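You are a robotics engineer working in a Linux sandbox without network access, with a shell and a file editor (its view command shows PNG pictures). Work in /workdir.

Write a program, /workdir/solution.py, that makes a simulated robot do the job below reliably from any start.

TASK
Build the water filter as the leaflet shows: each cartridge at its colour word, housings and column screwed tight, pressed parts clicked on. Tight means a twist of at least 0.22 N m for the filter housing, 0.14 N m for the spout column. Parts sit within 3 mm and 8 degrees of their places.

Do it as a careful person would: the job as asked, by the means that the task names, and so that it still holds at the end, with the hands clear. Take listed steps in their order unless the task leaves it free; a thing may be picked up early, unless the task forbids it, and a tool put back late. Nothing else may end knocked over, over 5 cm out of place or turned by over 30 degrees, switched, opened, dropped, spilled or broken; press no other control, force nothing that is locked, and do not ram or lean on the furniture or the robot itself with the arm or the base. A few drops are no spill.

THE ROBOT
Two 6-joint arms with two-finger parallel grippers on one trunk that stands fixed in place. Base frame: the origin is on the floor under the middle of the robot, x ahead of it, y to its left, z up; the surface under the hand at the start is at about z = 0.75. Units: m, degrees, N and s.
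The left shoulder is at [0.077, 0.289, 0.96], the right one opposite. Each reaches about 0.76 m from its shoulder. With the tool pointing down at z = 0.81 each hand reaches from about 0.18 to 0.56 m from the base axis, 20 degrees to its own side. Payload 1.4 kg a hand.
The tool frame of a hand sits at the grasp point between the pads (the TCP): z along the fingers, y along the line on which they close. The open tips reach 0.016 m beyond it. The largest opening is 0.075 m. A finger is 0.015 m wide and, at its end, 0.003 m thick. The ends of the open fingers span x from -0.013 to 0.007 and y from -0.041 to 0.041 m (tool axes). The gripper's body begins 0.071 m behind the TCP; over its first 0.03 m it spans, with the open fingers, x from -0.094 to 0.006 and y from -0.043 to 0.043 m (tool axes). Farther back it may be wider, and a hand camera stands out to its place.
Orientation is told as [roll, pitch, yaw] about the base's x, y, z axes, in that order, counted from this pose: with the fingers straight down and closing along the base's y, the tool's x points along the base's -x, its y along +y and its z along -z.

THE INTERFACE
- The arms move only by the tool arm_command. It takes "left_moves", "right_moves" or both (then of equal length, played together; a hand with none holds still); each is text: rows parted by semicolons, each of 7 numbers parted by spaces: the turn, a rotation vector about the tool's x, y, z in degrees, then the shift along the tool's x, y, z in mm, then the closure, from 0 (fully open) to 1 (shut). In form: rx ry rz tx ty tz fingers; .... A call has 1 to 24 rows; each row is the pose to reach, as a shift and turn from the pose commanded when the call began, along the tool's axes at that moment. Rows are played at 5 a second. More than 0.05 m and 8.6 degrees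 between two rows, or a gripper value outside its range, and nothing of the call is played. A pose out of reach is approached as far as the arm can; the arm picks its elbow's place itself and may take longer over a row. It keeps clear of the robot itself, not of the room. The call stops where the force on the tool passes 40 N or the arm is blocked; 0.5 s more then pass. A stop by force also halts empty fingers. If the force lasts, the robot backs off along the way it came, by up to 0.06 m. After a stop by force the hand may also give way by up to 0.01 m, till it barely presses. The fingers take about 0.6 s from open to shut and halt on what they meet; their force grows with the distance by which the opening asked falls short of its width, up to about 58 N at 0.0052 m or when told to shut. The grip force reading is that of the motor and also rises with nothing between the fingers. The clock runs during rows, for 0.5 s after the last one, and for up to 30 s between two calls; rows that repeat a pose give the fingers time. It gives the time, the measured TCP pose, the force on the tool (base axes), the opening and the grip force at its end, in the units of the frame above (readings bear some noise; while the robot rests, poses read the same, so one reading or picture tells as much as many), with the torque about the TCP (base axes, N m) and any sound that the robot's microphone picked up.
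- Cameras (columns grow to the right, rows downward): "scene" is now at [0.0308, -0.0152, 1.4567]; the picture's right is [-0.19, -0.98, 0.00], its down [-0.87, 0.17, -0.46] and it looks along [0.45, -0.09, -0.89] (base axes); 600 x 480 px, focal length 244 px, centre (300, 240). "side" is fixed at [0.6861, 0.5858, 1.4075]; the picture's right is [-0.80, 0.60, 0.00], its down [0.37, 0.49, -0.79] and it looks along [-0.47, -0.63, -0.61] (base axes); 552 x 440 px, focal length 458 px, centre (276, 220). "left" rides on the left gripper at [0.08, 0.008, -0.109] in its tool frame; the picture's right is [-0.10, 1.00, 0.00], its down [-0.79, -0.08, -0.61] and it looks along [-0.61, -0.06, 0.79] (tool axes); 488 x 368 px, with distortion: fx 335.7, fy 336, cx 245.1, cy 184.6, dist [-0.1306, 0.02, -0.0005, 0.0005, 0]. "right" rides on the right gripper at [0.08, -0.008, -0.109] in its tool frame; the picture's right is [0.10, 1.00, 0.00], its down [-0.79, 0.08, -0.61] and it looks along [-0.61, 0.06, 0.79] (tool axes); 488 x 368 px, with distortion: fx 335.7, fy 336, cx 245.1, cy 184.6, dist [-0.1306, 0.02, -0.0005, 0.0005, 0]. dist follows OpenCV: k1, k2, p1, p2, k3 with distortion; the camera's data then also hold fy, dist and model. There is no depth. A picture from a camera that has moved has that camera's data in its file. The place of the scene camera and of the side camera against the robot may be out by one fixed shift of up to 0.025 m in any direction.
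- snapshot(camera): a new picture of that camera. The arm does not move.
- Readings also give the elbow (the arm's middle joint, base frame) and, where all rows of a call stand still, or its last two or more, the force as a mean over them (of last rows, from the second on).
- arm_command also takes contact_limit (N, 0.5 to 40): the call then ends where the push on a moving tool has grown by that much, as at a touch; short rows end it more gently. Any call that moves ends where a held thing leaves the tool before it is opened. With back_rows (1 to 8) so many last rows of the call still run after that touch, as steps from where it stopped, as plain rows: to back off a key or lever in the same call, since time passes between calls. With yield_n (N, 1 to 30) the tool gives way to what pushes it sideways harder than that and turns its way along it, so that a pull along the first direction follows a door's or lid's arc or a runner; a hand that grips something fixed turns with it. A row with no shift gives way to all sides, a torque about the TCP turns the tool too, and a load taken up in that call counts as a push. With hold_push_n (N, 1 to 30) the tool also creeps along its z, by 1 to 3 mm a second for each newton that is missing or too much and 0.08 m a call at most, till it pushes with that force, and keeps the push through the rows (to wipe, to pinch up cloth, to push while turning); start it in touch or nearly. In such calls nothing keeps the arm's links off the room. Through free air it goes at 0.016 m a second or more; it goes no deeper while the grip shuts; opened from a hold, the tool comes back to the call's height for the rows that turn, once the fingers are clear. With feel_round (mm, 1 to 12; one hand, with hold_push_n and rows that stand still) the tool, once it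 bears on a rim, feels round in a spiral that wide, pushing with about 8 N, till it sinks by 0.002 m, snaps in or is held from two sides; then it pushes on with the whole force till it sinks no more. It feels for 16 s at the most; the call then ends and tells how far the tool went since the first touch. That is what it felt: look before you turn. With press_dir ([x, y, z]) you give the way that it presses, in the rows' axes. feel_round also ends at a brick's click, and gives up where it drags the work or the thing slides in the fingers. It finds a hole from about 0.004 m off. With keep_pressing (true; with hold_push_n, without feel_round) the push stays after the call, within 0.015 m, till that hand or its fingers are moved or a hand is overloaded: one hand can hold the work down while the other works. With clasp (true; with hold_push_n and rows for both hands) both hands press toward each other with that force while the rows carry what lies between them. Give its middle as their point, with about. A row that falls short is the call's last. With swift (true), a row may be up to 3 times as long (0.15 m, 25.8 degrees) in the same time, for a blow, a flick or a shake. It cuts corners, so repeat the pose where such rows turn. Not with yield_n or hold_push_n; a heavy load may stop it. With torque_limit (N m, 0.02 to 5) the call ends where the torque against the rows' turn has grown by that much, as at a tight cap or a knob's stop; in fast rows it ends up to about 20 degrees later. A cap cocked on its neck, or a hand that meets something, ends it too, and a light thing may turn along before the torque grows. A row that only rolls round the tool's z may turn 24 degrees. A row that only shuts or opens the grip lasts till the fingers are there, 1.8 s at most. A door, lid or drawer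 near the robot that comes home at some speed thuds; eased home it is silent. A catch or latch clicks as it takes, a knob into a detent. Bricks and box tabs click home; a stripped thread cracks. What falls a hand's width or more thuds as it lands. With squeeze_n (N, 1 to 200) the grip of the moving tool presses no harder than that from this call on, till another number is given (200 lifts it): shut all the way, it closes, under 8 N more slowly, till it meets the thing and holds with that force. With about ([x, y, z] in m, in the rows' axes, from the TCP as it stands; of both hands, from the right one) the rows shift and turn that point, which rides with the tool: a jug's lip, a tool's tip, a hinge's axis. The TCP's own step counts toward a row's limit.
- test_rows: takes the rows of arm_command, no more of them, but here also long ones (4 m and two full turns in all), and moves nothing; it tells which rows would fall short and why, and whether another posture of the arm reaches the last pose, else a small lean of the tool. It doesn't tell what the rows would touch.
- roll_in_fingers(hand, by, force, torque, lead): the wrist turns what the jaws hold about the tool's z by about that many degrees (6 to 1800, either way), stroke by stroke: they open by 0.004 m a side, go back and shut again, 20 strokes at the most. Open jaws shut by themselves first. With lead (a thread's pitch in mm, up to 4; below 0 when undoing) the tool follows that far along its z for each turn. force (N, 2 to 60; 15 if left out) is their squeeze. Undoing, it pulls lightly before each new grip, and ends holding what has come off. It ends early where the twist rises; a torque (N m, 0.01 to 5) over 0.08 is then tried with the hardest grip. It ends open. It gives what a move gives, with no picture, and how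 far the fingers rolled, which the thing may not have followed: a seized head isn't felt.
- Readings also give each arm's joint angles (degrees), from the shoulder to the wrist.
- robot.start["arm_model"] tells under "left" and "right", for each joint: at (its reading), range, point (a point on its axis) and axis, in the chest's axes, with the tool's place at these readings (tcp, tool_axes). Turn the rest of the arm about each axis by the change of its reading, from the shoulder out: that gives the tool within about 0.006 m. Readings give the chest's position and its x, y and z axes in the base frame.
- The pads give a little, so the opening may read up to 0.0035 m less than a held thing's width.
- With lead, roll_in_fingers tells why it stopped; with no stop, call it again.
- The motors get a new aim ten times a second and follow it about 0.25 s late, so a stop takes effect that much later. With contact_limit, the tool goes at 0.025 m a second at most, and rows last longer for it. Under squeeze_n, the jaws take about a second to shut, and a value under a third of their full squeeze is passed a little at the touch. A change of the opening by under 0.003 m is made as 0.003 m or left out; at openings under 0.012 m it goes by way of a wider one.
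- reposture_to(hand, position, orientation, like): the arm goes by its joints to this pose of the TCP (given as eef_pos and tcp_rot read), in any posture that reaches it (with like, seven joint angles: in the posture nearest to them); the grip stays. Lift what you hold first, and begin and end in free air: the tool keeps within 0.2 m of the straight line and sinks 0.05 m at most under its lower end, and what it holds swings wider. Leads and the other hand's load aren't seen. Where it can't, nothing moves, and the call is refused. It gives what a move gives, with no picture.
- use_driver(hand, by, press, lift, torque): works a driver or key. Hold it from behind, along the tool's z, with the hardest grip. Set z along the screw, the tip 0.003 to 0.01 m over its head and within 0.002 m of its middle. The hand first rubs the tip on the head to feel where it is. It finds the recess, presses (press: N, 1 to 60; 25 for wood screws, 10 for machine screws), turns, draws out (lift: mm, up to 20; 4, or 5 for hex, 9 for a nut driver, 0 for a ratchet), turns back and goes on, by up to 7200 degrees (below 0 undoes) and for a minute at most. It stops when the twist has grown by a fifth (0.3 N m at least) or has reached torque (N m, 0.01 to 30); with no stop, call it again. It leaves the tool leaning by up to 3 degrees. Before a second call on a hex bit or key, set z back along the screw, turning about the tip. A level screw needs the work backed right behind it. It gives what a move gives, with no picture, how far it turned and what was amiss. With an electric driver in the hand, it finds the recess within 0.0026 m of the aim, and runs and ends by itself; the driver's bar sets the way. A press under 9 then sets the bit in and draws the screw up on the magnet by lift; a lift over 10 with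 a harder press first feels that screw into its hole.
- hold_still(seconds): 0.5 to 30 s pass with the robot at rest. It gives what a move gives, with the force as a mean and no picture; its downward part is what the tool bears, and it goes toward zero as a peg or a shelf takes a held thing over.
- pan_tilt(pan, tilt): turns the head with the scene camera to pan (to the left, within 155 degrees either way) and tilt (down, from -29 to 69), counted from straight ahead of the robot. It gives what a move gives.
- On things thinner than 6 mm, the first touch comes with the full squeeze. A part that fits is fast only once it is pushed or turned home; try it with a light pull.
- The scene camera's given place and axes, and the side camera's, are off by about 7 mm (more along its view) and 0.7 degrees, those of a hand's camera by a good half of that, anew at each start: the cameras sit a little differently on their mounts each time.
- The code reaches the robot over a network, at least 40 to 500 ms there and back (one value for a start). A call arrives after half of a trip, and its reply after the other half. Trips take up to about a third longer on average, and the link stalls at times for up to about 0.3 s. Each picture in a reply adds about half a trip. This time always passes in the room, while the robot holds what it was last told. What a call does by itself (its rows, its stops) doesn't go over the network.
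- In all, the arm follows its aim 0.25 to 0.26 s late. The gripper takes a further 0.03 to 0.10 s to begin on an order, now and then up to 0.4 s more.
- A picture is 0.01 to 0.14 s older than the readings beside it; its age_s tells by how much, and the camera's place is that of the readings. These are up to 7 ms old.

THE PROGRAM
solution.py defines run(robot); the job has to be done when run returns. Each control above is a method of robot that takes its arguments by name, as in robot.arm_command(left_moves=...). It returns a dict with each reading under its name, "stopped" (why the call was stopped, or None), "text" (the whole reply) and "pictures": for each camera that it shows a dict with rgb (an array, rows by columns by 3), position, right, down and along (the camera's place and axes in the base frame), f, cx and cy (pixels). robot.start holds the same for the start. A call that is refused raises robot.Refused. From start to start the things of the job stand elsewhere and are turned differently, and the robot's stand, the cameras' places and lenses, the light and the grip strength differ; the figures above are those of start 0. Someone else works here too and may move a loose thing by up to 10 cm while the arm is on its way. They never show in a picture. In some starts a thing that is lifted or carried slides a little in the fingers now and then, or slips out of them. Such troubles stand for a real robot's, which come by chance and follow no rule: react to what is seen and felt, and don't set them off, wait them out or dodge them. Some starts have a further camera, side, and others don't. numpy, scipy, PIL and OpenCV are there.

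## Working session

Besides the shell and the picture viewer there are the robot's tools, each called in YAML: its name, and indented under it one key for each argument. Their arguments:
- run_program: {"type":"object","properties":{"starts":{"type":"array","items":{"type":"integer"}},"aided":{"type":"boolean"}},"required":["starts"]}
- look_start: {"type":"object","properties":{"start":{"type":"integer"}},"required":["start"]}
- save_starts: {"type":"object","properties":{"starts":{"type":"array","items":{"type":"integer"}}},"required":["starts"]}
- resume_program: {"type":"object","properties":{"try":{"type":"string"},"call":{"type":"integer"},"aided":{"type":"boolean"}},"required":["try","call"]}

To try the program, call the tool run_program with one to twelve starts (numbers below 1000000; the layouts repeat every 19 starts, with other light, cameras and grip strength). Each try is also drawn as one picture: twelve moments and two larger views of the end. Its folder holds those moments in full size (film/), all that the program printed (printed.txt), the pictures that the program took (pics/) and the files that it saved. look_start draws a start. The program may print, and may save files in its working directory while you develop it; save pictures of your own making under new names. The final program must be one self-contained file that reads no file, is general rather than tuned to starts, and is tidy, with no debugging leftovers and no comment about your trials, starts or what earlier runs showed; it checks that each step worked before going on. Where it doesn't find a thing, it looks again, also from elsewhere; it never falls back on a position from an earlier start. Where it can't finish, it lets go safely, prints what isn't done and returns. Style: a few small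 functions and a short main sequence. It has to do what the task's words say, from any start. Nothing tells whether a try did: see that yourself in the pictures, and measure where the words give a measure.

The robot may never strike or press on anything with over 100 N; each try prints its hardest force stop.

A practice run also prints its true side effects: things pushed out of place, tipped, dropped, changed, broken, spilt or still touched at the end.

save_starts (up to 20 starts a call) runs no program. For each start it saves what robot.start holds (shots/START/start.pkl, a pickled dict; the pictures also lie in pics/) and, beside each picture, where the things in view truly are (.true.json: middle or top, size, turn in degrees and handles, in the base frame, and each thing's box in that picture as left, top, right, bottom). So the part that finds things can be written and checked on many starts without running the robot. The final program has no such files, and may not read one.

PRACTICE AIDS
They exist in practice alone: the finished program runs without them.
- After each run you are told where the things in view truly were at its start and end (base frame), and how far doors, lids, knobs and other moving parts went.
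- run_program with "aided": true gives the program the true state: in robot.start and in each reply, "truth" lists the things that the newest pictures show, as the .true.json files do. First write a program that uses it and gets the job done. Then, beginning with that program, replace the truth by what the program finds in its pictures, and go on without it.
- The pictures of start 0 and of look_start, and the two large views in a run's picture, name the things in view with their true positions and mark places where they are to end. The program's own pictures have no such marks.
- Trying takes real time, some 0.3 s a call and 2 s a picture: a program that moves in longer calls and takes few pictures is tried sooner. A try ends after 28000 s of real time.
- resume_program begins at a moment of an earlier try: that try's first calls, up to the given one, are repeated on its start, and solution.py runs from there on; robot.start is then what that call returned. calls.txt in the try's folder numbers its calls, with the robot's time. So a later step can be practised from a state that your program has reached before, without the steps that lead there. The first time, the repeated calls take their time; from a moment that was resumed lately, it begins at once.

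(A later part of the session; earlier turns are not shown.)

View /workdir/v/a.png

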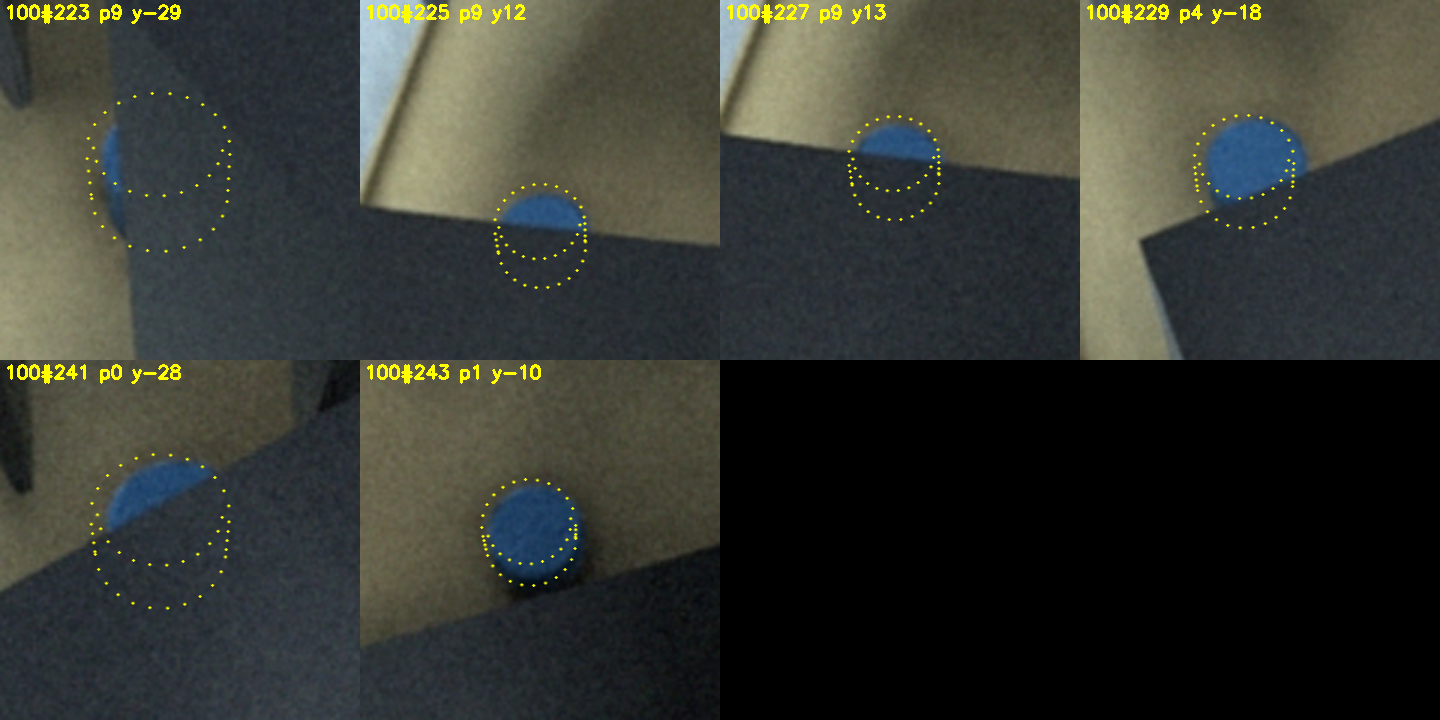

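```bash
cd /workdir; ls; wc -l src/*; cat b.sh; cat src/a_geometry.py src/b_words.py
```

```text
__pycache__
b.sh
ba.pkl
ba.py
ba2.pkl
ba2.py
blob.py
calls.py
cm.pkl
core0.py
cov.py
cov2.py
cov3.py
dev.py
ed.py
em.py
em2.py
em3.py
exp.py
fi.py
fr.py
fs.py
k2.py
kfit.py
kin.py
lay.py
mkwords.py
mos.py
off.py
old
p2.py
p3.py
pics
prof.py
reach.py
runs
sf.py
sf2.py
shots
solution.py
src
src_v1
src_v2
src_v3
src_v4
st.py
st.sh
start0
t1.py
t10.py
t11.py
t12.py
t13.py
t14.py
t15.py
t16.py
t17.py
t18.py
t19.py
t2.py
t20.py
t21.py
t22.py
t23.py
t24.py
t25.py
t26.py
t27.py
t28.py
t29.py
t3.py
t4.py
t5.py
t6.py
t7.py
t8.py
t9.py
tri.py
trunkB.pkl
trunkC.pkl
v
vis.py
x1.py
x2.py
      0 src/__pycache__
    142 src/a_geometry.py
     26 src/b_words.py
      1 src/blob.py
    169 src/c_view.py
    144 src/d_rig.py
     69 src/dev.py
    218 src/e_hand.py
    134 src/f_shapes.py
    102 src/g_find.py
    257 src/h_bench.py
    140 src/i_plan.py
    390 src/j_skills.py
     43 src/k_job.py
      0 src/words.txt
   1835 total
#!/bin/bash
cd /workdir; cat src/[a-z]_*.py src/dev.py "$@" > solution.py; python3 -m py_compile solution.py
"""Builds the three-stage water filter with both arms, guided by the hand cameras."""
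import base64
import contextlib
import copy
import functools
import itertools
import zlib
from collections import namedtuple

import cv2
import numpy as np
from numpy import radians as rad
from numpy.linalg import inv, norm
from scipy.spatial.transform import Rotation

MM = .001
UP = np.array([0., 0, 1])
TABLE = .75


# ---------------------------------------------------------------- frames and kinematics

def turn(axis, angle):
    """Rotation matrix about a coordinate axis."""
    i, j = (axis + 1) % 3, (axis + 2) % 3
    R = np.eye(3)
    R[i, i] = R[j, j] = np.cos(angle)
    R[j, i], R[i, j] = np.sin(angle), -np.sin(angle)
    return R


def frame(R=np.eye(3), p=(0, 0, 0)):
    T = np.eye(4)
    T[:3, :3], T[:3, 3] = R, p
    return T


def flat(x, y, z, yaw=0):
    """An upright frame."""
    return frame(turn(2, yaw), (x, y, z))


def raised(T, height):
    return frame(p=UP * height) @ T


def heading(T):
    return np.arctan2(T[1, 0], T[0, 0])


def twist(x):
    return frame(cv2.Rodrigues(np.array(x[:3], float))[0], x[3:6])


def untwist(T):
    return np.r_[Rotation.from_matrix(T[:3, :3]).as_rotvec(), T[:3, 3]]


def carry(T, points):
    return np.asarray(points) @ T[:3, :3].T + T[:3, 3]


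def unit(v):
    return v / (norm(v, axis=-1, keepdims=True) + 1e-12)


def spread(degrees, millimetres, height=0):
    """Covariance of a twist from the scatter of its turn, about a point at this height, and of its shift."""
    scatter = np.diag(np.r_[rad(degrees) * np.ones(3), np.multiply(millimetres, MM) * np.ones(3)])
    scatter[3:, :3] = np.cross(UP * height, scatter[:3, :3]).T
    return scatter @ scatter.T


DOWN = np.diag([-1., 1, -1])
UPPER_ARM, FOREARM, WRIST, PALM = .264, np.array([.245, 0, .06]), .074, np.array([.044, 0, .1663])
LOW, HIGH = rad([-140, -85, -62, -85, -84, -114]), rad([140, 115, 82, 85, 84, 114])


def tool(point, pitch=0, yaw=0):
    """Tool pose with the fingers leaning forward from straight down by pitch, toward the heading yaw (degrees)."""
    return frame(turn(2, rad(yaw)) @ turn(1, -rad(pitch)) @ DOWN, point)


def forward(q):
    """Tool pose, seen from the arm's first joint."""
    swing = turn(2, q[0])
    wrist = swing @ turn(1, q[1] + q[2] + q[3])
    R = wrist @ turn(2, q[4]) @ turn(0, q[5]) @ turn(1, np.pi / 2)
    arm = [.02, 0, 0] + turn(1, q[1])[:, 2] * UPPER_ARM + turn(1, q[1] + q[2]) @ FOREARM
    return frame(R, swing @ arm + wrist[:, 0] * WRIST + R @ PALM)


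def inverse(T):
    w = T[:3, 3] - T[:3, :3] @ PALM
    swing = np.arctan2(w[1], w[0])
    z = turn(2, -swing) @ T[:3, 2]
    pitch, yaw = np.arctan2(-z[2], z[0]), np.arcsin(z[1])
    out, up, fore = norm(w[:2]) - .02 - WRIST * np.cos(pitch), w[2] + WRIST * np.sin(pitch), norm(FOREARM)
    bend = np.arccos(np.clip((out ** 2 + up ** 2 - UPPER_ARM ** 2 - fore ** 2) / (2 * UPPER_ARM * fore), -1, 1))
    shoulder = np.arctan2(out, up) - np.arctan2(fore * np.sin(bend), UPPER_ARM + fore * np.cos(bend))
    elbow = bend - np.arctan2(FOREARM[0], FOREARM[2])
    roll = (turn(2, swing) @ turn(1, pitch) @ turn(2, yaw)).T @ T[:3, :3] @ turn(1, -np.pi / 2)
    return np.array([swing, shoulder, elbow, pitch - shoulder - elbow, yaw, np.arctan2(roll[2, 1], roll[1, 1])])


# ---------------------------------------------------------------- clearance

def block(a, b, radius, extra=0):
    """An obstacle: all that lies within the radius of the line from a to b, seen from above, up to the line's top."""
    return [*a[:2], *b[:2], radius, max(a[2], b[2]) + extra]


def clearance(T, balls, blocks):
    """The least gap between balls (x, y, z, radius), given in the frame T, and these obstacles."""
    points, blocks = carry(T, balls[:, :3])[:, None], np.asarray(blocks)
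    offset, line = points[..., :2] - blocks[:, :2], blocks[:, 2:4] - blocks[:, :2]
    offset = offset - line * np.clip((offset * line).sum(2) / ((line ** 2).sum(1) + 1e-9), 0, 1)[..., None]
    aside, above = np.sqrt((offset ** 2).sum(2)) - blocks[:, 4], points[..., 2] - blocks[:, 5]
    gaps = np.where((aside > 0) & (above > 0), np.sqrt(aside ** 2 + above ** 2), np.maximum(aside, above))
    return (gaps - balls[:, 3:]).min()


@functools.cache
def gripper_balls(width):
    """Balls in the tool frame that fill the fingers, the gripper's body, the wrist and the camera."""
    balls = []
    for z in 14.5, 8, 0, -8, -17, -28, -40, -52, -62:
        near, far, r = (np.interp(-z, (-16, 17, 52, 62), row) for row in ((6.5, 9, 12, 12), (-6, -29, -54, -85), (1.5, 3, 9.5, 9.5)))
        balls += [(x, side * (width / MM / 2 + r), z, r) for x in np.linspace(near - r, far + r, 3) for side in (-1, 1)]
    balls += [(x, side * (width / MM / 2 + 8), -61, 9) for x in (-57, -88) for side in (-1, 1)]
    balls += [(x, y, z, 14) for x in (-82, -43, -6) for y in (-34, -12, 12, 34) for z in (-79, -110)]
    balls += [(-44, 0, z, 38) for z in (-140, -175, -210)] + [(x, 0, -120, 8) for x in (20, 40, 60)]
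    return np.array(balls + [(90, y, -121, 18) for y in (-8, 8)]) * MM


TRUNK = [block((0, -.43, .853), (0, .43, .853), .16)] + [block((.06, y, 1), (.06, y, 1), .062) for y in (-.3, .3)]


def behind_trunk(eye, points):
    """Whether the front edge of the trunk's slab hides these points from the eye."""
    edge, way = [.165, 0, .845] - eye, points - eye
    return (edge[0] > 0) & (edge[0] * way[..., 2] < edge[2] * way[..., 0])

# ---------------------------------------------------------------- the base and its print

DECK = 30 * MM
SOCKETS = [np.array([x, 26, 30]) * MM for x in (-82, 0, 82)]
INLET, OUTLET, PIN = (np.array([x, -38, 30]) * MM for x in (-41, 41, 100))
HOLES = [*SOCKETS, INLET, OUTLET]
LABELS = np.array([(-82, -11, 30), (0, -11, 30), (82, -11, 30), (-16, -42, 30), (16, -42, 30)]) * MM
# "1 WHITE", "2 BLACK", "3 ORANGE", "IN" and "OUT" as one strip of bits, four to the millimetre.
PRINT = (
    'c-pO2JC5T<5UoZ7+YXHF)WJaQBTP7f!1ht*2oow0L<$oq^aTv~DCS@ShdzRPuz^z=8<++Nw%@DfN2Ar+UXL3>0csXs{a#g3<X@b7ik*0oy|_jyaY'
    ';gBd-1Iu#Px0zn{#dqg+R1Y=bR)`gpUwD0l`sN3eyo$#jX73v!yr?4pzlc)G%#n-%<FSc@H}lJ`^D;>K-CMh0pbt7jb~_BSlsL#0X)D<B8+>id)Q'
    'CMbLL^!gyLOn&s9JQHY4F;k>7CP?6ZeJ{0jvPchKSh)^=MV?+Na9EGJBla{3Imhcr-6+@CsM7JXD<>q=4QHp*so#m{ATD^CZSv}t@A$X0WeN|7xf'
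    'DPj~7CwAJ3PtqEY7G5cJ&B6gEQo8c_lxOUdNzFGW6gjg0}hYfApY1L0MZAzwfBwbDj@a&KJM{ID)$6Mn^wgLQtkp2w;qaL!Sqf{TLOLC*_H4%tR?'
    'Cb5?a9b2;GgEqvn7(QY23h`hJ9?+jvS+kv+k(ghvS1*3eEKJnGPE$iug9^{gX@loU)RQ#e(ou;=-ASbggDsKY~rI@|@kaswZC@9Cp^OtP`hP<;G|'
    'U_NAJ&p@z&V1NyHSzPzJfagaQub8I5kVxl4LTR#JslM>tuk5>Mj5C@lsrbZZofF#orNI;b^HzH{MrZ}LtG9UWj+x+~nfa3<7eSnUnI;Vprg%i|u0'
    '`s`dCo+>7@4C;oRDe^fR?0aEz1lLgnke(B(Rm>`oQah4qILq#SYI*4+>$b5R5J4Nwd$N&(s<*xPI>25<{(miLG^njrul2hofeMeKQ(NiV>O+sKZ!'
    '%L<u&m_Pe(?j%)5X2sYdoFkm~xZ`nAA8lDcfAj4r>v1C~%UQ>p>j(yRv;xC-VP5Z^RYx0HD+c0#kdO^&;;_^WI6%!uF!@wH(2Jzb#JTx5%t3Do>&'
    'G1Ar5yzH1Diwx>*vs)Rq#hqn`wDTGQl1ZVC9ytiDcP~iTh88!%#J4p{9BrRq~nK3A3em^rLN1IZx_qT**eYcObc+(B?j0Kxx+kE-HBxXV_*ow!u@'
    'vYCiclho`=_IEZcz*xv6p5X+aiVvDYvqrlnQdIWC^%X4%q=NPFfikJmcPFKgFR+jV(nPjXXbbkE_p=QII(HY}n4!IM3n>^U)o&k*$sH)(f2&#;U0'
    'oy;>s6JD2=9+iqf{QgHEo=_S41Td3cX!?PscQjp*xPhimG<|#|djw!f{=cKk-?QT>8pl=1U7SS4-ybtCZPo5MGX})=(=aEyjM8ytfPUhTaN?J;#x'
    '&27QcM+PtUyT-Bd3!3=+>`<FX&WRI(2w8$TKN*u-d5uMK!gnZ<z2F?P@x%je(**Y44HiB)7>6J@sQ%n)T~a$<<E`Q$D(`nl{kozFJq6?|SWmd7AJ'
    '86$YvQ^SZHau6$V0fx0kk-W=<YFhji9fvfSmf6Coo#i1vo')
WORDS = np.unpackbits(np.frombuffer(zlib.decompress(base64.b85decode(PRINT)), np.uint8))[:597 * 41].reshape(-1, 41).T
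WORDS = np.split(cv2.GaussianBlur(-WORDS.astype(np.float32), (0, 0), 2), [161, 322, 483, 532], axis=1)
wc: src/__pycache__: Is a directory
```

```bash
cd /workdir; cat src/c_view.py src/d_rig.py src/e_hand.py
```

```text
# ---------------------------------------------------------------- pictures

class View:
    """A hand camera's picture, the pose it was taken from and, for each pixel, how far out nothing is in the way."""

    def __init__(self, picture, pose):
        self.rgb = cv2.GaussianBlur(picture['rgb'].astype(np.float32), (0, 0), .6)
        self.grey = np.log(self.rgb.mean(2) + 15)
        self.focal, self.centre = ([float(picture[key]) for key in keys] for keys in (('f', 'fy'), ('cx', 'cy')))
        self.lens = [float(k) for k in picture['dist'][:2]]
        self.pose, self.maps, self.gripper = pose, {}, []
        self.mask()

    def project(self, points, T=np.eye(4), shifts=None):
        """Pixels of points that are given in the frame T; with shifts of that frame, a row for each."""
        seen = np.moveaxis(carry(inv(self.pose) @ T, points), -1, 0)
        if shifts is not None:
            seen = np.add(seen[:, None], (shifts @ self.pose[:3, :3]).T[..., None], dtype=np.float32)
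        x, y = np.clip(seen[:2] / np.maximum(seen[2], MM), -3, 3)
        r2 = x * x + y * y
        bulge = 1 + r2 * (self.lens[0] + self.lens[1] * r2)
        return np.stack([v * bulge * f + c for v, f, c in zip((x, y), self.focal, self.centre)], -1)

    def range(self, points):
        return np.hypot(points[..., 0] - self.pose[0, 3], points[..., 1] - self.pose[1, 3])

    def mask(self, bodies=()):
        """Takes the gripper and these convex bodies, given by their corners, as all that is in the way."""
        self.free = np.full(self.grey.shape, 9, np.float32)
        covers = [(self.range(corners).min() + 2 * MM, self.project(corners)) for corners in bodies
                  if carry(inv(self.pose), corners)[:, 2].min() > .01]
        for reach, pixels in sorted(covers, key=lambda cover: -cover[0]) + [(0, pixels) for pixels in self.gripper]:
            hull = cv2.convexHull(pixels.round().astype(np.int32))
            cv2.fillConvexPoly(self.free, hull, float(reach))
            cv2.polylines(self.free, [hull], True, float(reach), 6)

    def sight(self, points, T=np.eye(4), shifts=None):
        """Pixels of these points, and which of them are in sight."""
        pixels = self.project(points, T, shifts)
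        places = carry(T, points) if shifts is None else (T[:3, 3] + shifts)[:, None]
        free = sample(self.free, pixels, cv2.INTER_NEAREST, cv2.BORDER_CONSTANT) > self.range(places)
        return pixels, free & ~behind_trunk(self.pose[:3, 3], places)

    def normals(self, outline, T):
        """The way out across each point of an outline, in the picture."""
        points, along, outward, _ = outline
        pixels = self.project(points, T)
        normal = unit(self.project(points + along * 1e-4, T) - pixels)[:, ::-1] * [1, -1]
        return normal * np.sign(((self.project(points + outward * 1e-4, T) - pixels) * normal).sum(1, keepdims=True))

    def lettering(self, T, half, step):
        """The fine detail round the origin of T's plane, seen square on, and where that is in sight."""
        u, v = np.meshgrid(*(np.arange(-round(h / step), round(h / step) + 1) * step for h in half))
        pixels, seen = self.sight(np.dstack([u, v, 0 * u]), T)
        patch = sample(self.grey, pixels)
        return patch - cv2.GaussianBlur(patch, (0, 0), 3 * MM / step), seen

    def edges(self, outline, T, reach):
        """Seeks each point of an outline across its edge. Gives the pixel, the normal there and the contrast."""
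        (pixels, seen), normal, cue = self.sight(outline[0], T), self.normals(outline, T), outline[3]
        steps = np.arange(-reach - 1, reach + 1.1, .25)
        profile = sample(self.rgb, pixels[:, None] + steps[:, None] * normal[:, None], cv2.INTER_CUBIC)
        change = (profile[:, 6:] - profile[:, :-6]) / (profile.mean((1, 2), keepdims=True) + 15)
        rise = np.where(cue.any(1)[:, None], (change * cue[:, None]).sum(2), norm(change, axis=2))
        best = (rise * (1 - .3 * (steps[3:-3] / reach) ** 2)).argmax(1)
        rows = np.arange(len(best))
        for _ in range(3):
            best = np.clip(best, 1, rise.shape[1] - 2)
            best += np.stack([rise[rows, best + k] for k in (-1, 0, 1)]).argmax(0) - 1
        found = pixels + steps[best + 3, None] * normal
        inside = (best > 0) & (best < rise.shape[1] - 1)
        return found, normal, np.where(seen, np.maximum(rise[rows, best], 0) * inside, np.nan)


def sample(image, pixels, mode=cv2.INTER_LINEAR, border=cv2.BORDER_REPLICATE):
    grid = np.asarray(pixels, np.float32).reshape(-1, pixels.shape[-2], 2)
    return cv2.remap(image, grid, None, mode, borderMode=border).reshape(pixels.shape[:-1] + image.shape[2:])


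def circle(centre, radius, cue, count=36):
    """Outline of a level circle: points, tangents, outward directions and the change of colour going outward."""
    angle = np.arange(count) * 2 * np.pi / count
    out = np.c_[np.cos(angle), np.sin(angle), 0 * angle]
    return centre + radius * out, out[:, [1, 0, 2]] * [-1, 1, 0], out, np.ones((count, 3)) * cue


def join(outlines):
    return tuple(np.vstack(column) for column in zip(*outlines))


def adjust(view, T, doubt, match, reaches, guess=None):
    """Fits the pose T of a thing to what match() finds of it in the picture, within the covariance doubt.
    Gives the twist that corrects T, its covariance and the last misses in pixels."""
    x, prior = untwist(inv(T) @ (T if guess is None else guess)), inv(doubt)
    for reach in reaches:
        points, pixels, normals, weights = match(T @ twist(x), reach)

        def miss(x):
            return ((view.project(points, T @ twist(x)) - pixels) * normals).sum(1)

        for scale in np.linspace(max(reach / 2, .5), max(reach / 6, .5), 4):
            misses = miss(x)
            J = np.array([(miss(x + d * 1e-6) - misses) / 1e-6 for d in np.eye(6)])
            weighted = J * weights / (scale ** 2 + misses ** 2)
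            left = inv(prior + weighted @ J.T)
            x = x - left @ (prior @ x + weighted @ misses)
    return x, left, miss(x)


def edge_matches(view, outline, T, reach):
    pixels, normals, contrast = view.edges(outline, T, reach)
    good = contrast > .05
    return outline[0][good], pixels[good], normals[good], np.minimum(contrast[good] / .3, 1) * .5


def peak(scores):
    """Height and place, finer than a cell, of the highest score."""
    y, x = np.unravel_index(scores[1:-1, 1:-1].argmax(), np.subtract(scores.shape, 2))
    near = scores[y:y + 3, x:x + 3]
    shift = [(a - c) / min(2 * (a + c - 2 * b), -1e-6) for a, b, c in (near[1], near[:, 1])]
    return near[1, 1], np.array([x + 1, y + 1]) + np.clip(shift, -1, 1)


def read_labels(view, base, reach):
    """The place and the pixel of each word that is read within reach of its place on the base."""
    found = []
    for place, word in zip(LABELS, WORDS):
        rows, columns = word.shape
        patch, seen = view.lettering(base @ frame(p=place), np.array([columns - 1, rows - 1]) * MM / 8 + reach, MM / 4)
        score, at = peak(cv2.matchTemplate(patch, word, cv2.TM_CCOEFF_NORMED))
        x, y = at.round().astype(int)
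        if score > (.65 if reach > 6 * MM else .72) and seen[y:y + rows, x:x + columns][6:-6, 6:-6].mean() > .9:
            shift = (at - np.subtract(patch.shape, (rows, columns))[::-1] / 2) * MM / 4
            found.append((place, view.project(place + [*shift, 0], base)))
    return found


def seek_base(view, headings):
    """Searches a whole picture for the collars and the print of the base. Gives the best score and pose."""
    ray = view.pose[:3, :3] @ unit(np.array([0, -.15, 1]))
    middle = view.pose[:3, 3] + ray * (TABLE + DECK - view.pose[2, 3]) / min(ray[2], -.4)
    grain = np.random.default_rng(0).normal(0, .012, (501, 501)).astype(np.float32)

    def spun(image, degrees):
        return cv2.warpAffine(image, cv2.getRotationMatrix2D((250, 250), degrees, 1), image.shape)

    def likeness(patch, template):
        template = cv2.GaussianBlur(template.astype(np.float32), (0, 0), .8)
        scores = cv2.matchTemplate(patch + grain, template - cv2.GaussianBlur(template, (0, 0), 3), cv2.TM_CCOEFF_NORMED)
        scores = np.pad(np.maximum(scores - .25, 0), [(n // 2, (n - 1) // 2) for n in template.shape])
        return cv2.GaussianBlur(cv2.dilate(scores, np.ones((9, 9))), (0, 0), 3)

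    deck, rims = (np.multiply(*view.lettering(flat(*middle[:2], TABLE + z), (.25, .25), MM)) for z in (DECK, .043))
    radius = norm(np.mgrid[-27:28, -27:28], axis=0)
    socket = likeness(rims, np.interp(radius, (19.5, 20.5, 22.5, 23.5), (0, 1, 1, .5)))
    port = likeness(rims, np.interp(radius[14:-14, 14:-14], (6.5, 7.5, 10, 11), (0, 1, 1, .6)))
    words = [np.pad(cv2.resize(word, None, fx=.25, fy=.25, interpolation=cv2.INTER_AREA), 3) for word in WORDS]
    best = (-1, None)
    for degrees in headings:
        maps = [likeness(spun(deck, degrees), word) * share for word, share in zip(words, (1, 1, 1, .5, .5))]
        maps += [spun(socket, degrees)] * 3 + [spun(port, degrees)] * 2
        total = sum(cv2.warpAffine(m, np.c_[np.eye(2), -place[:2] / MM], m.shape)
                    for m, place in zip(maps, [*LABELS, *HOLES]))
        score, at = peak(total)
        if score > best[0]:
            best = score, flat(*middle[:2], TABLE, rad(degrees)) @ flat(*(at - 250) * MM, 0)
    return best


# ---------------------------------------------------------------- calibration

BRIGHTER = unit(np.ones(3))


def finger_outline():
    """The silhouette of the open fingers in the tool frame."""
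    lines = []
    for side in (-1, 1):
        outer = [(7.4 - .08 * z, side * (37.5 + thick), z) for z, thick in ((10, 3), (4, 3.5), (-3, 4.2), (-10, 4.9))]
        inner = [(x, side * 37.5, z) for x, z in ((-10, 8.5), (-15, 2.5), (-21, -5.5), (-26, -13))]
        for line, out in ((outer, side), (inner, -side)):
            lines.append((np.array(line) * MM, unit(np.gradient(line, axis=0)), np.tile([0, out, 0], (4, 1))))
        tip = [(6.3, side * y, 13.7) for y in (38.8, 39, 39.2)]
        lines.append((np.array(tip) * MM, np.tile([0, 1, 0], (3, 1)), np.tile([1, 0, 1], (3, 1))))
    return join([(*line, np.tile(BRIGHTER, (len(line[0]), 1))) for line in lines])


def gripper_pieces(width):
    """Corners, in the tool frame, of the convex pieces of the gripper that its camera sees."""
    def ring(side, z, near, far, thick):
        return [(x, side * (width / MM / 2 + y), z) for x in (near, far) for y in (0, thick)]

    rings = (14, 6.5, -6, 3), (-17, 9, -29, 6), (-52, 12, -54, 19), (-64, 12, -60, 21)
    pieces = [ring(side, *a) + ring(side, *b) for side in (-1, 1) for a, b in zip(rings, rings[1:])]
    pieces.append([(x, y, z) for x in (10, -60) for y in (-75, 75) for z in (-61, -75)])
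    return np.array(pieces) * MM


def collar(hole):
    """The height and the inner and outer radius of the collar round a socket or a port."""
    return np.array((14, 20, 23) if hole[1] > 0 else (11.2, 6.9, 10.5)) * MM


RIMS = join([circle(hole + UP * collar(hole)[0], radius, cue, 36 if radius > 15 * MM else 18)
             for hole in HOLES for radius, cue in zip(collar(hole)[1:], (BRIGHTER, -BRIGHTER))])


class Rig:
    """Kalman filter for what the readings do not tell: for each arm the errors of its joints, of its root and of
    its camera's mount and a little play, and the place of the filter's base."""

    ARM = {'left': slice(0, 24), 'right': slice(24, 48)}
    ROOT = {'left': flat(.06, .3, .96), 'right': flat(.06, -.3, .96)}
    PLAY = np.diag(spread(.12, .45))

    def __init__(self):
        self.forget()

    def forget(self):
        arm = np.r_[rad([1, 1.2, 1.2, 2, 2, 2]) ** 2, np.diag(spread(.6, 8)), np.diag(spread(.5, (4, 3, 5))), self.PLAY]
        self.x = np.zeros(51)
        self.P = np.diag(np.r_[arm, arm, .01, .01, .1])
        self.found = False
        for side in self.ARM:
            q = self.joints(side, tool((.35, self.ROOT[side][1, 3] / 2, .87), 10))
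            self.pin(lambda x: self.tool(side, q, x)[:3, 3], 4 * MM)

    def tool(self, side, q, x=None):
        errors = (self.x if x is None else x)[self.ARM[side]]
        return self.ROOT[side] @ twist(errors[6:12]) @ forward(q + errors[:6]) @ twist(errors[18:])

    def joints(self, side, T):
        errors = self.x[self.ARM[side]]
        return inverse(inv(self.ROOT[side] @ twist(errors[6:12])) @ T @ inv(twist(errors[18:]))) - errors[:6]

    def mount(self, hand, x=None):
        return hand.mount @ twist((self.x if x is None else x)[self.ARM[hand.side]][12:18])

    def camera(self, hand, x=None):
        return self.tool(hand.side, hand.q, x) @ self.mount(hand, x)

    def base(self, x=None):
        x, y, yaw = (self.x if x is None else x)[48:]
        return flat(x, y, TABLE, yaw)

    def loosen_base(self, millimetres, degrees):
        self.P[48:, 48:] += np.diag(np.diag(spread(degrees, millimetres))[[3, 4, 2]])

    def pin(self, figures, scatter=0):
        """Takes it as known, within this scatter, that these figures of the state have the values they now have."""
        H = np.array([(figures(self.x + d * 1e-6) - figures(self.x)) / 1e-6 for d in np.eye(len(self.x))]).T
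        self.P -= self.P @ H.T @ inv(H @ self.P @ H.T + np.eye(len(H)) * scatter ** 2) @ H @ self.P

    def observe(self, view, sight, match, reaches, accept, guess=None):
        """Updates the state from a thing whose pose in the camera's frame is sight(state)."""
        x = self.x
        for reaches in reaches, reaches[-1:]:
            seen = sight(x)
            H = np.array([untwist(inv(seen) @ sight(x + d * 1e-6)) / 1e-6 for d in np.eye(len(x))]).T
            expected, doubt = view.pose @ seen @ twist(H @ (self.x - x)), H @ self.P @ H.T
            change, left, misses = adjust(view, expected, doubt, match, reaches, guess)
            if not accept(misses) or change @ inv(doubt) @ change > 50:
                return False
            gain = self.P @ H.T @ inv(doubt)
            x, guess = self.x + gain @ change, expected @ twist(change)
        self.x, self.P = x, self.P - gain @ (doubt - left) @ gain.T
        return True

    def see_fingers(self, hand, view):
        outline = finger_outline()
        return self.observe(view, lambda x: inv(self.mount(hand, x)),
                            lambda T, reach: edge_matches(view, outline, T, reach), (16, 8, 4, 2),
                            lambda misses: (abs(misses) < 1.5).sum() >= len(outline[0]) - 1)

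    def see_base(self, view, reaches=(8, 4, 2), guess=None):
        """Fits the base by its labels and its collars. True if it was seen well."""
        hand, labels = view.hand, []
        play = slice(self.ARM[hand.side].stop - 6, self.ARM[hand.side].stop)
        self.x[play] = self.P[play] = self.P[:, play] = 0
        self.P[play, play] = np.diag(self.PLAY)

        def match(T, reach):
            labels[:] = read_labels(view, T, (reach + 1) * MM)
            found = [([place, place], [pixel, pixel], np.eye(2), [3, 3]) for place, pixel in labels]
            if reach < 6 or not found:
                found.append(edge_matches(view, RIMS, T, reach))
            return tuple(np.concatenate(column) for column in zip(*found))

        def accept(misses):
            close = abs(misses) < .7
            return (all(abs(misses[:2 * len(labels)]) < 1.5) and len(labels) + close.sum() / 25 > 2
                    and (labels or guess is None and close.mean() > .6))

        done = self.observe(view, lambda x: inv(self.camera(hand, x)) @ self.base(x), match, reaches, accept, guess)
        view.pose = self.camera(hand)
        self.found |= done
        return done

    def find_base(self, view):
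        """Seeks the base in a picture whose tilt is in doubt. True if it was found; else also gives the likeliest place."""
        pose, known, best = view.pose, self.found, (0, None)
        headings = np.degrees(self.x[50]) + np.arange(-10, 11, 5) if known else range(0, 360, 5)
        for tilt in (0, 3, -3, 6, -6, 9, -9)[:7 if known else 3]:
            view.pose = tilted = pose @ frame(turn(0, rad(tilt)))
            score, base = seek_base(view, headings)
            view.pose, best = pose, max(best, (score, base), key=lambda found: found[0])
            if not known:
                self.x[48:] = *base[:2, 3], heading(base)
            if score > 1.3 and self.see_base(view, (12, 5, 3, 2), pose @ inv(tilted) @ base):
                return True, self.base()
        return False, best[1]


# ---------------------------------------------------------------- one arm

FRICTION = rad([.27, .8, .58, .42, .35, .35])
STIFFNESS = np.array([80, 80, 80, 10, 10, 10])
BACKLASH = rad([.07, 0, 0, 0, 0, 0])
OPEN = 75 * MM


def camera_pose(picture):
    u, _, v = np.linalg.svd(np.c_[picture['right'], picture['down'], picture['along']])
    return frame(u @ v, picture['position'])


class Hand:
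    """One arm. It takes and gives true poses, and leads each joint by as much as friction holds it back."""

    def __init__(self, robot, rig, side):
        self.robot, self.rig, self.side, self.root = robot, rig, side, Rig.ROOT[side]
        self.outward, self.way, self.read, self.opening, self.asked = np.sign(self.root[1, 3]), np.zeros(6), None, OPEN, OPEN
        self.trusted, self.aligned, self.brightest, self.heard, self.load, self.grip = True, False, 0, '', None, None
        self.parking = tool((.26, self.outward * .42, 1), 10, self.outward * 20)
        self.note(robot.start)
        self.aim = self.read.copy()
        self.mount = inv(self.root @ forward(self.read)) @ camera_pose(robot.start['pictures'][side])

    def note(self, reply):
        turned = Rotation.from_euler('xyz', reply[self.side + '_tcp_rot'], degrees=True).as_matrix()
        self.note_pose(frame(turned @ DOWN, reply[self.side + '_eef_pos']))
        self.width, self.torque = reply[self.side + '_width'], reply[self.side + '_ft_torque'][2]
        self.heard += str(reply.get('heard', ''))

    def note_pose(self, T):
        read = inverse(inv(self.root) @ T)
        if self.read is not None:
            self.way = np.where(abs(read - self.read) > rad(.15), np.sign(read - self.read), self.way)
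        self.read, self.q = read, read - BACKLASH * self.way

    def pose(self):
        return self.rig.tool(self.side, self.q)

    def joints(self, T):
        return self.rig.joints(self.side, T)

    def balls(self):
        """Balls in the tool frame that stand for the gripper and what it holds."""
        held = carry(self.load.local, self.load.shape.corners) if self.load else np.zeros((0, 3))
        return np.vstack([gripper_balls(round(max(self.width, self.opening), 2)), np.pad(held, ((0, 0), (0, 1)))])

    def azimuth(self, point):
        return np.degrees(np.arctan2(*(point - self.root[:3, 3])[1::-1]))

    def reaches(self, T):
        return self.allows(self.joints(T))

    def allows(self, q):
        T = self.root @ forward(q)
        return bool(np.all((q > LOW) & (q < HIGH)) and (T[0, 3] > .38 or clearance(T, gripper_balls(OPEN), TRUNK) > 0))

    def nearest(self, T, inward=0):
        """The pose drawn in toward the shoulder, and farther in or leaning forward where it is out of reach."""
        out = unit((T[:3, 3] - self.root[:3, 3]) * [1, 1, 0])
        for back, lean in sorted(itertools.product(range(-60, 201, 15), range(0, 41, 8)), key=lambda c: abs(c[0]) + 3 * c[1]):
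            pose = frame(twist([*np.cross(out, UP) * rad(lean), 0, 0, 0])[:3, :3] @ T[:3, :3], T[:3, 3] - out * (inward + back * MM))
            if self.reaches(pose) and self.joints(pose)[2] > LOW[2] + rad(4):
                return pose

    def send(self, aims, **options):
        """Plays these joint aims as rows."""
        back, rows = inv(forward(self.aim)), []
        for aim in aims:
            x = untwist(back @ forward(aim))
            rows.append(' '.join(f'{v:.3f}' for v in (*np.degrees(x[:3]), *x[3:] / MM, 1 - self.opening / OPEN)))
        try:
            reply = self.robot.arm_command(**{self.side + '_moves': '; '.join(rows)}, **options)
        except self.robot.Refused as refusal:
            raise Mishap(refusal)
        self.note(reply)
        self.aim, self.asked = aims[-1].copy(), self.opening
        if reply['stopped'] or any('out of reach' in key for key in reply):
            self.aim, self.trusted = self.read.copy(), False
        return reply['stopped']

    def play(self, *aims, rest=1, until='torque grew', **options):
        """Sets the fingers, goes through these joint aims and rests at the last. True if the expected stop ended that."""
        rows, stretch = [self.aim], 3 if options.get('swift') else 1
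        for aim in aims:
            rows += in_steps(rows[-1], aim, stretch)
        rows = rows[int(self.opening == self.asked):] + rows[-1:] * rest
        while rows:
            rows[:1] = in_steps(self.aim, rows[0], stretch)
            stopped, rows = self.send(rows[:24], **options), rows[24:]
            if stopped and until not in stopped:
                raise Mishap(stopped)
            if stopped:
                return True
        return False

    def follow(self, poses, free=True, **options):
        """Moves through these poses. After a free move, the joints' lag shows where the aim really is."""
        start, at, aims, lead = self.q, self.q.copy(), [], self.aim - self.q
        for pose in poses:
            q = np.clip(self.joints(pose), LOW - .02, HIGH + .02)
            going = abs(q - at) > rad(.07)
            lead[going], at[going] = (FRICTION * np.sign(q - at))[going], q[going]
            aims.append(q + lead)
        stopped = self.play(*aims, **options)
        if free and not stopped:
            slid = (abs(self.q - start) > rad(1)) & (abs(lead) == FRICTION)
            self.aim += slid * (.5 if self.trusted else 1) * (self.q + lead - self.aim)
            self.aim, self.trusted = self.q + np.clip(self.aim - self.q, -1.3 * FRICTION, 1.3 * FRICTION), True
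        return stopped

    def path(self, goals, step=35 * MM):
        poses = [self.pose()]
        for goal in goals:
            poses += sweep(self.root, poses[-1], goal, step)
            poses += poses[-1:] * (step > 20 * MM and goal is not goals[-1])
        return poses[1:]

    def go(self, *goals, step=35 * MM, **options):
        return self.follow(self.path(goals, step), **options)

    def holding(self, T):
        """The tool's pose that puts the held thing at the pose T."""
        return T @ inv(self.load.local)

    def push(self, T, force):
        """Pushes the held thing down along the upright through T with this force. Gives its height over T."""
        G = self.holding(raised(T, self.height_over(T)))
        self.play(self.pressing(G, self.load.local, force), rest=3, until='blocked')
        return self.height_over(T)

    def pressing(self, G, local, force):
        """The joint aim with which the tool at the pose G pushes a thing, held at the pose local, down with this force."""
        q = self.joints(G)
        lead = FRICTION * np.sign(self.joints(raised(G, -force * MM / 10)) - q)
        return q + lead - force * self.motion(q, local)[:, 2] / STIFFNESS

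    def peck(self, T, depth):
        """Sets the held thing down through the pose T by the shoulder joint alone, so that friction in the others
        cannot spoil its aim. Gives how far below T it got."""
        shoulder, bias = np.eye(6)[1], np.zeros(3)
        line = self.motion(self.joints(self.holding(T)), self.load.local)[1]
        for allowed in np.linspace(1, 2.2, 8) * MM:
            hover = frame(p=bias + line / line[2] * 4 * MM) @ self.holding(T)
            self.go(raised(hover, 10 * MM), hover, step=6 * MM)
            foot = self.load.pose()[:3, 3] - T[:3, 3]
            miss = foot - line / line[2] * foot[2]
            if norm(miss) < allowed:
                break
            bias = np.clip(bias - .4 * miss, -2.5 * MM, 2.5 * MM)
        if norm(miss) > 4 * MM:
            raise Mishap('the hand is held up on its way')
        aim = np.where(shoulder, self.q + FRICTION, self.aim)
        self.play(*(aim - shoulder * (foot[2] + depth) / line[2] * k / 4 for k in range(1, 5)))
        say('     peck tries %d miss'%round((allowed/MM-1)/1.2*7+1),miss[:2]*1000,'depth %.1f'%(-self.height_over(T)*1000))
        return -self.height_over(T)

    def height_over(self, T):
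        return self.load.pose()[2, 3] - T[2, 3]

    def motion(self, q, local):
        """How the foot of a thing, held at the pose local, moves with each joint."""
        feet = np.array([(self.rig.tool(self.side, q + d) @ local)[:3, 3] for d in np.eye(7, 6) * 1e-6])
        return (feet[:6] - feet[6]) / 1e-6

    def jaws(self, width, rest=1, **options):
        self.opening = min(width, OPEN)
        return self.play(rest=rest, **options)

    def look(self):
        """A new picture. The first ones with open fingers also tell how the camera sits on the hand."""
        picture = self.robot.snapshot(camera=self.side)['pictures'][self.side]
        self.note_pose(camera_pose(picture) @ inv(self.mount))
        if not self.aligned and self.width > OPEN - MM / 2:
            self.brightest = np.maximum(self.brightest, picture['rgb'])
            self.aligned = any(self.rig.see_fingers(self, View({**picture, 'rgb': rgb}, self.rig.camera(self)))
                               for rgb in (picture['rgb'], self.brightest))
        view = View(picture, self.rig.camera(self))
        view.hand, view.q, view.tool = self, self.q, self.pose()
        view.gripper = view.project(gripper_pieces(self.width), view.tool)
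        view.mask()
        return view


class Mishap(Exception):
    """A step did not go as meant, and may be tried again."""


class Unfinished(Exception):
    """The job cannot be finished."""


def in_steps(start, end, stretch):
    """Joint aims from start to end, near enough to each other for one row each."""
    x = untwist(inv(forward(start)) @ forward(end))
    if max(norm(x[:3]) / rad(8.4), norm(x[3:]) / (49 * MM)) < stretch and abs(end - start).max() < 1:
        return [end]
    return in_steps(start, (start + end) / 2, stretch) + in_steps((start + end) / 2, end, stretch)


def sweep(root, start, end, step):
    """Poses from start to end, eased, on a line that bends round the arm's first joint where it is near that."""
    a, b = start[:3, 3] - root[:3, 3], end[:3, 3] - root[:3, 3]
    swings, outs = np.arctan2(*np.transpose([a, b])[1::-1]), norm([a[:2], b[:2]], axis=1)
    Ra, Rb = (turn(2, -swing) @ T[:3, :3] for swing, T in zip(swings, (start, end)))
    roll = inverse(inv(root) @ end)[5] - inverse(inv(root) @ start)[5]
    lean = Rotation.from_matrix(Ra.T @ Rb @ turn(2, -roll)).as_rotvec()
    count = int(1.25 * max(norm(b - a) / step, (norm(lean) + abs(roll - swings[1] + swings[0])) / rad(7.5))) + 1
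    poses = []
    for t in np.arange(1, count + 1) / count:
        t = .5 * t + .5 * t * t * (3 - 2 * t)
        p = a + (b - a) * t
        p[:2] *= max(1, min(np.interp(t, (0, 1), outs), .35) / norm(p[:2]))
        R = turn(2, np.arctan2(p[1], p[0])) @ Ra @ cv2.Rodrigues(lean * t)[0] @ turn(2, roll * t)
        poses.append(frame(R, root[:3, 3] + p))
    return poses
```

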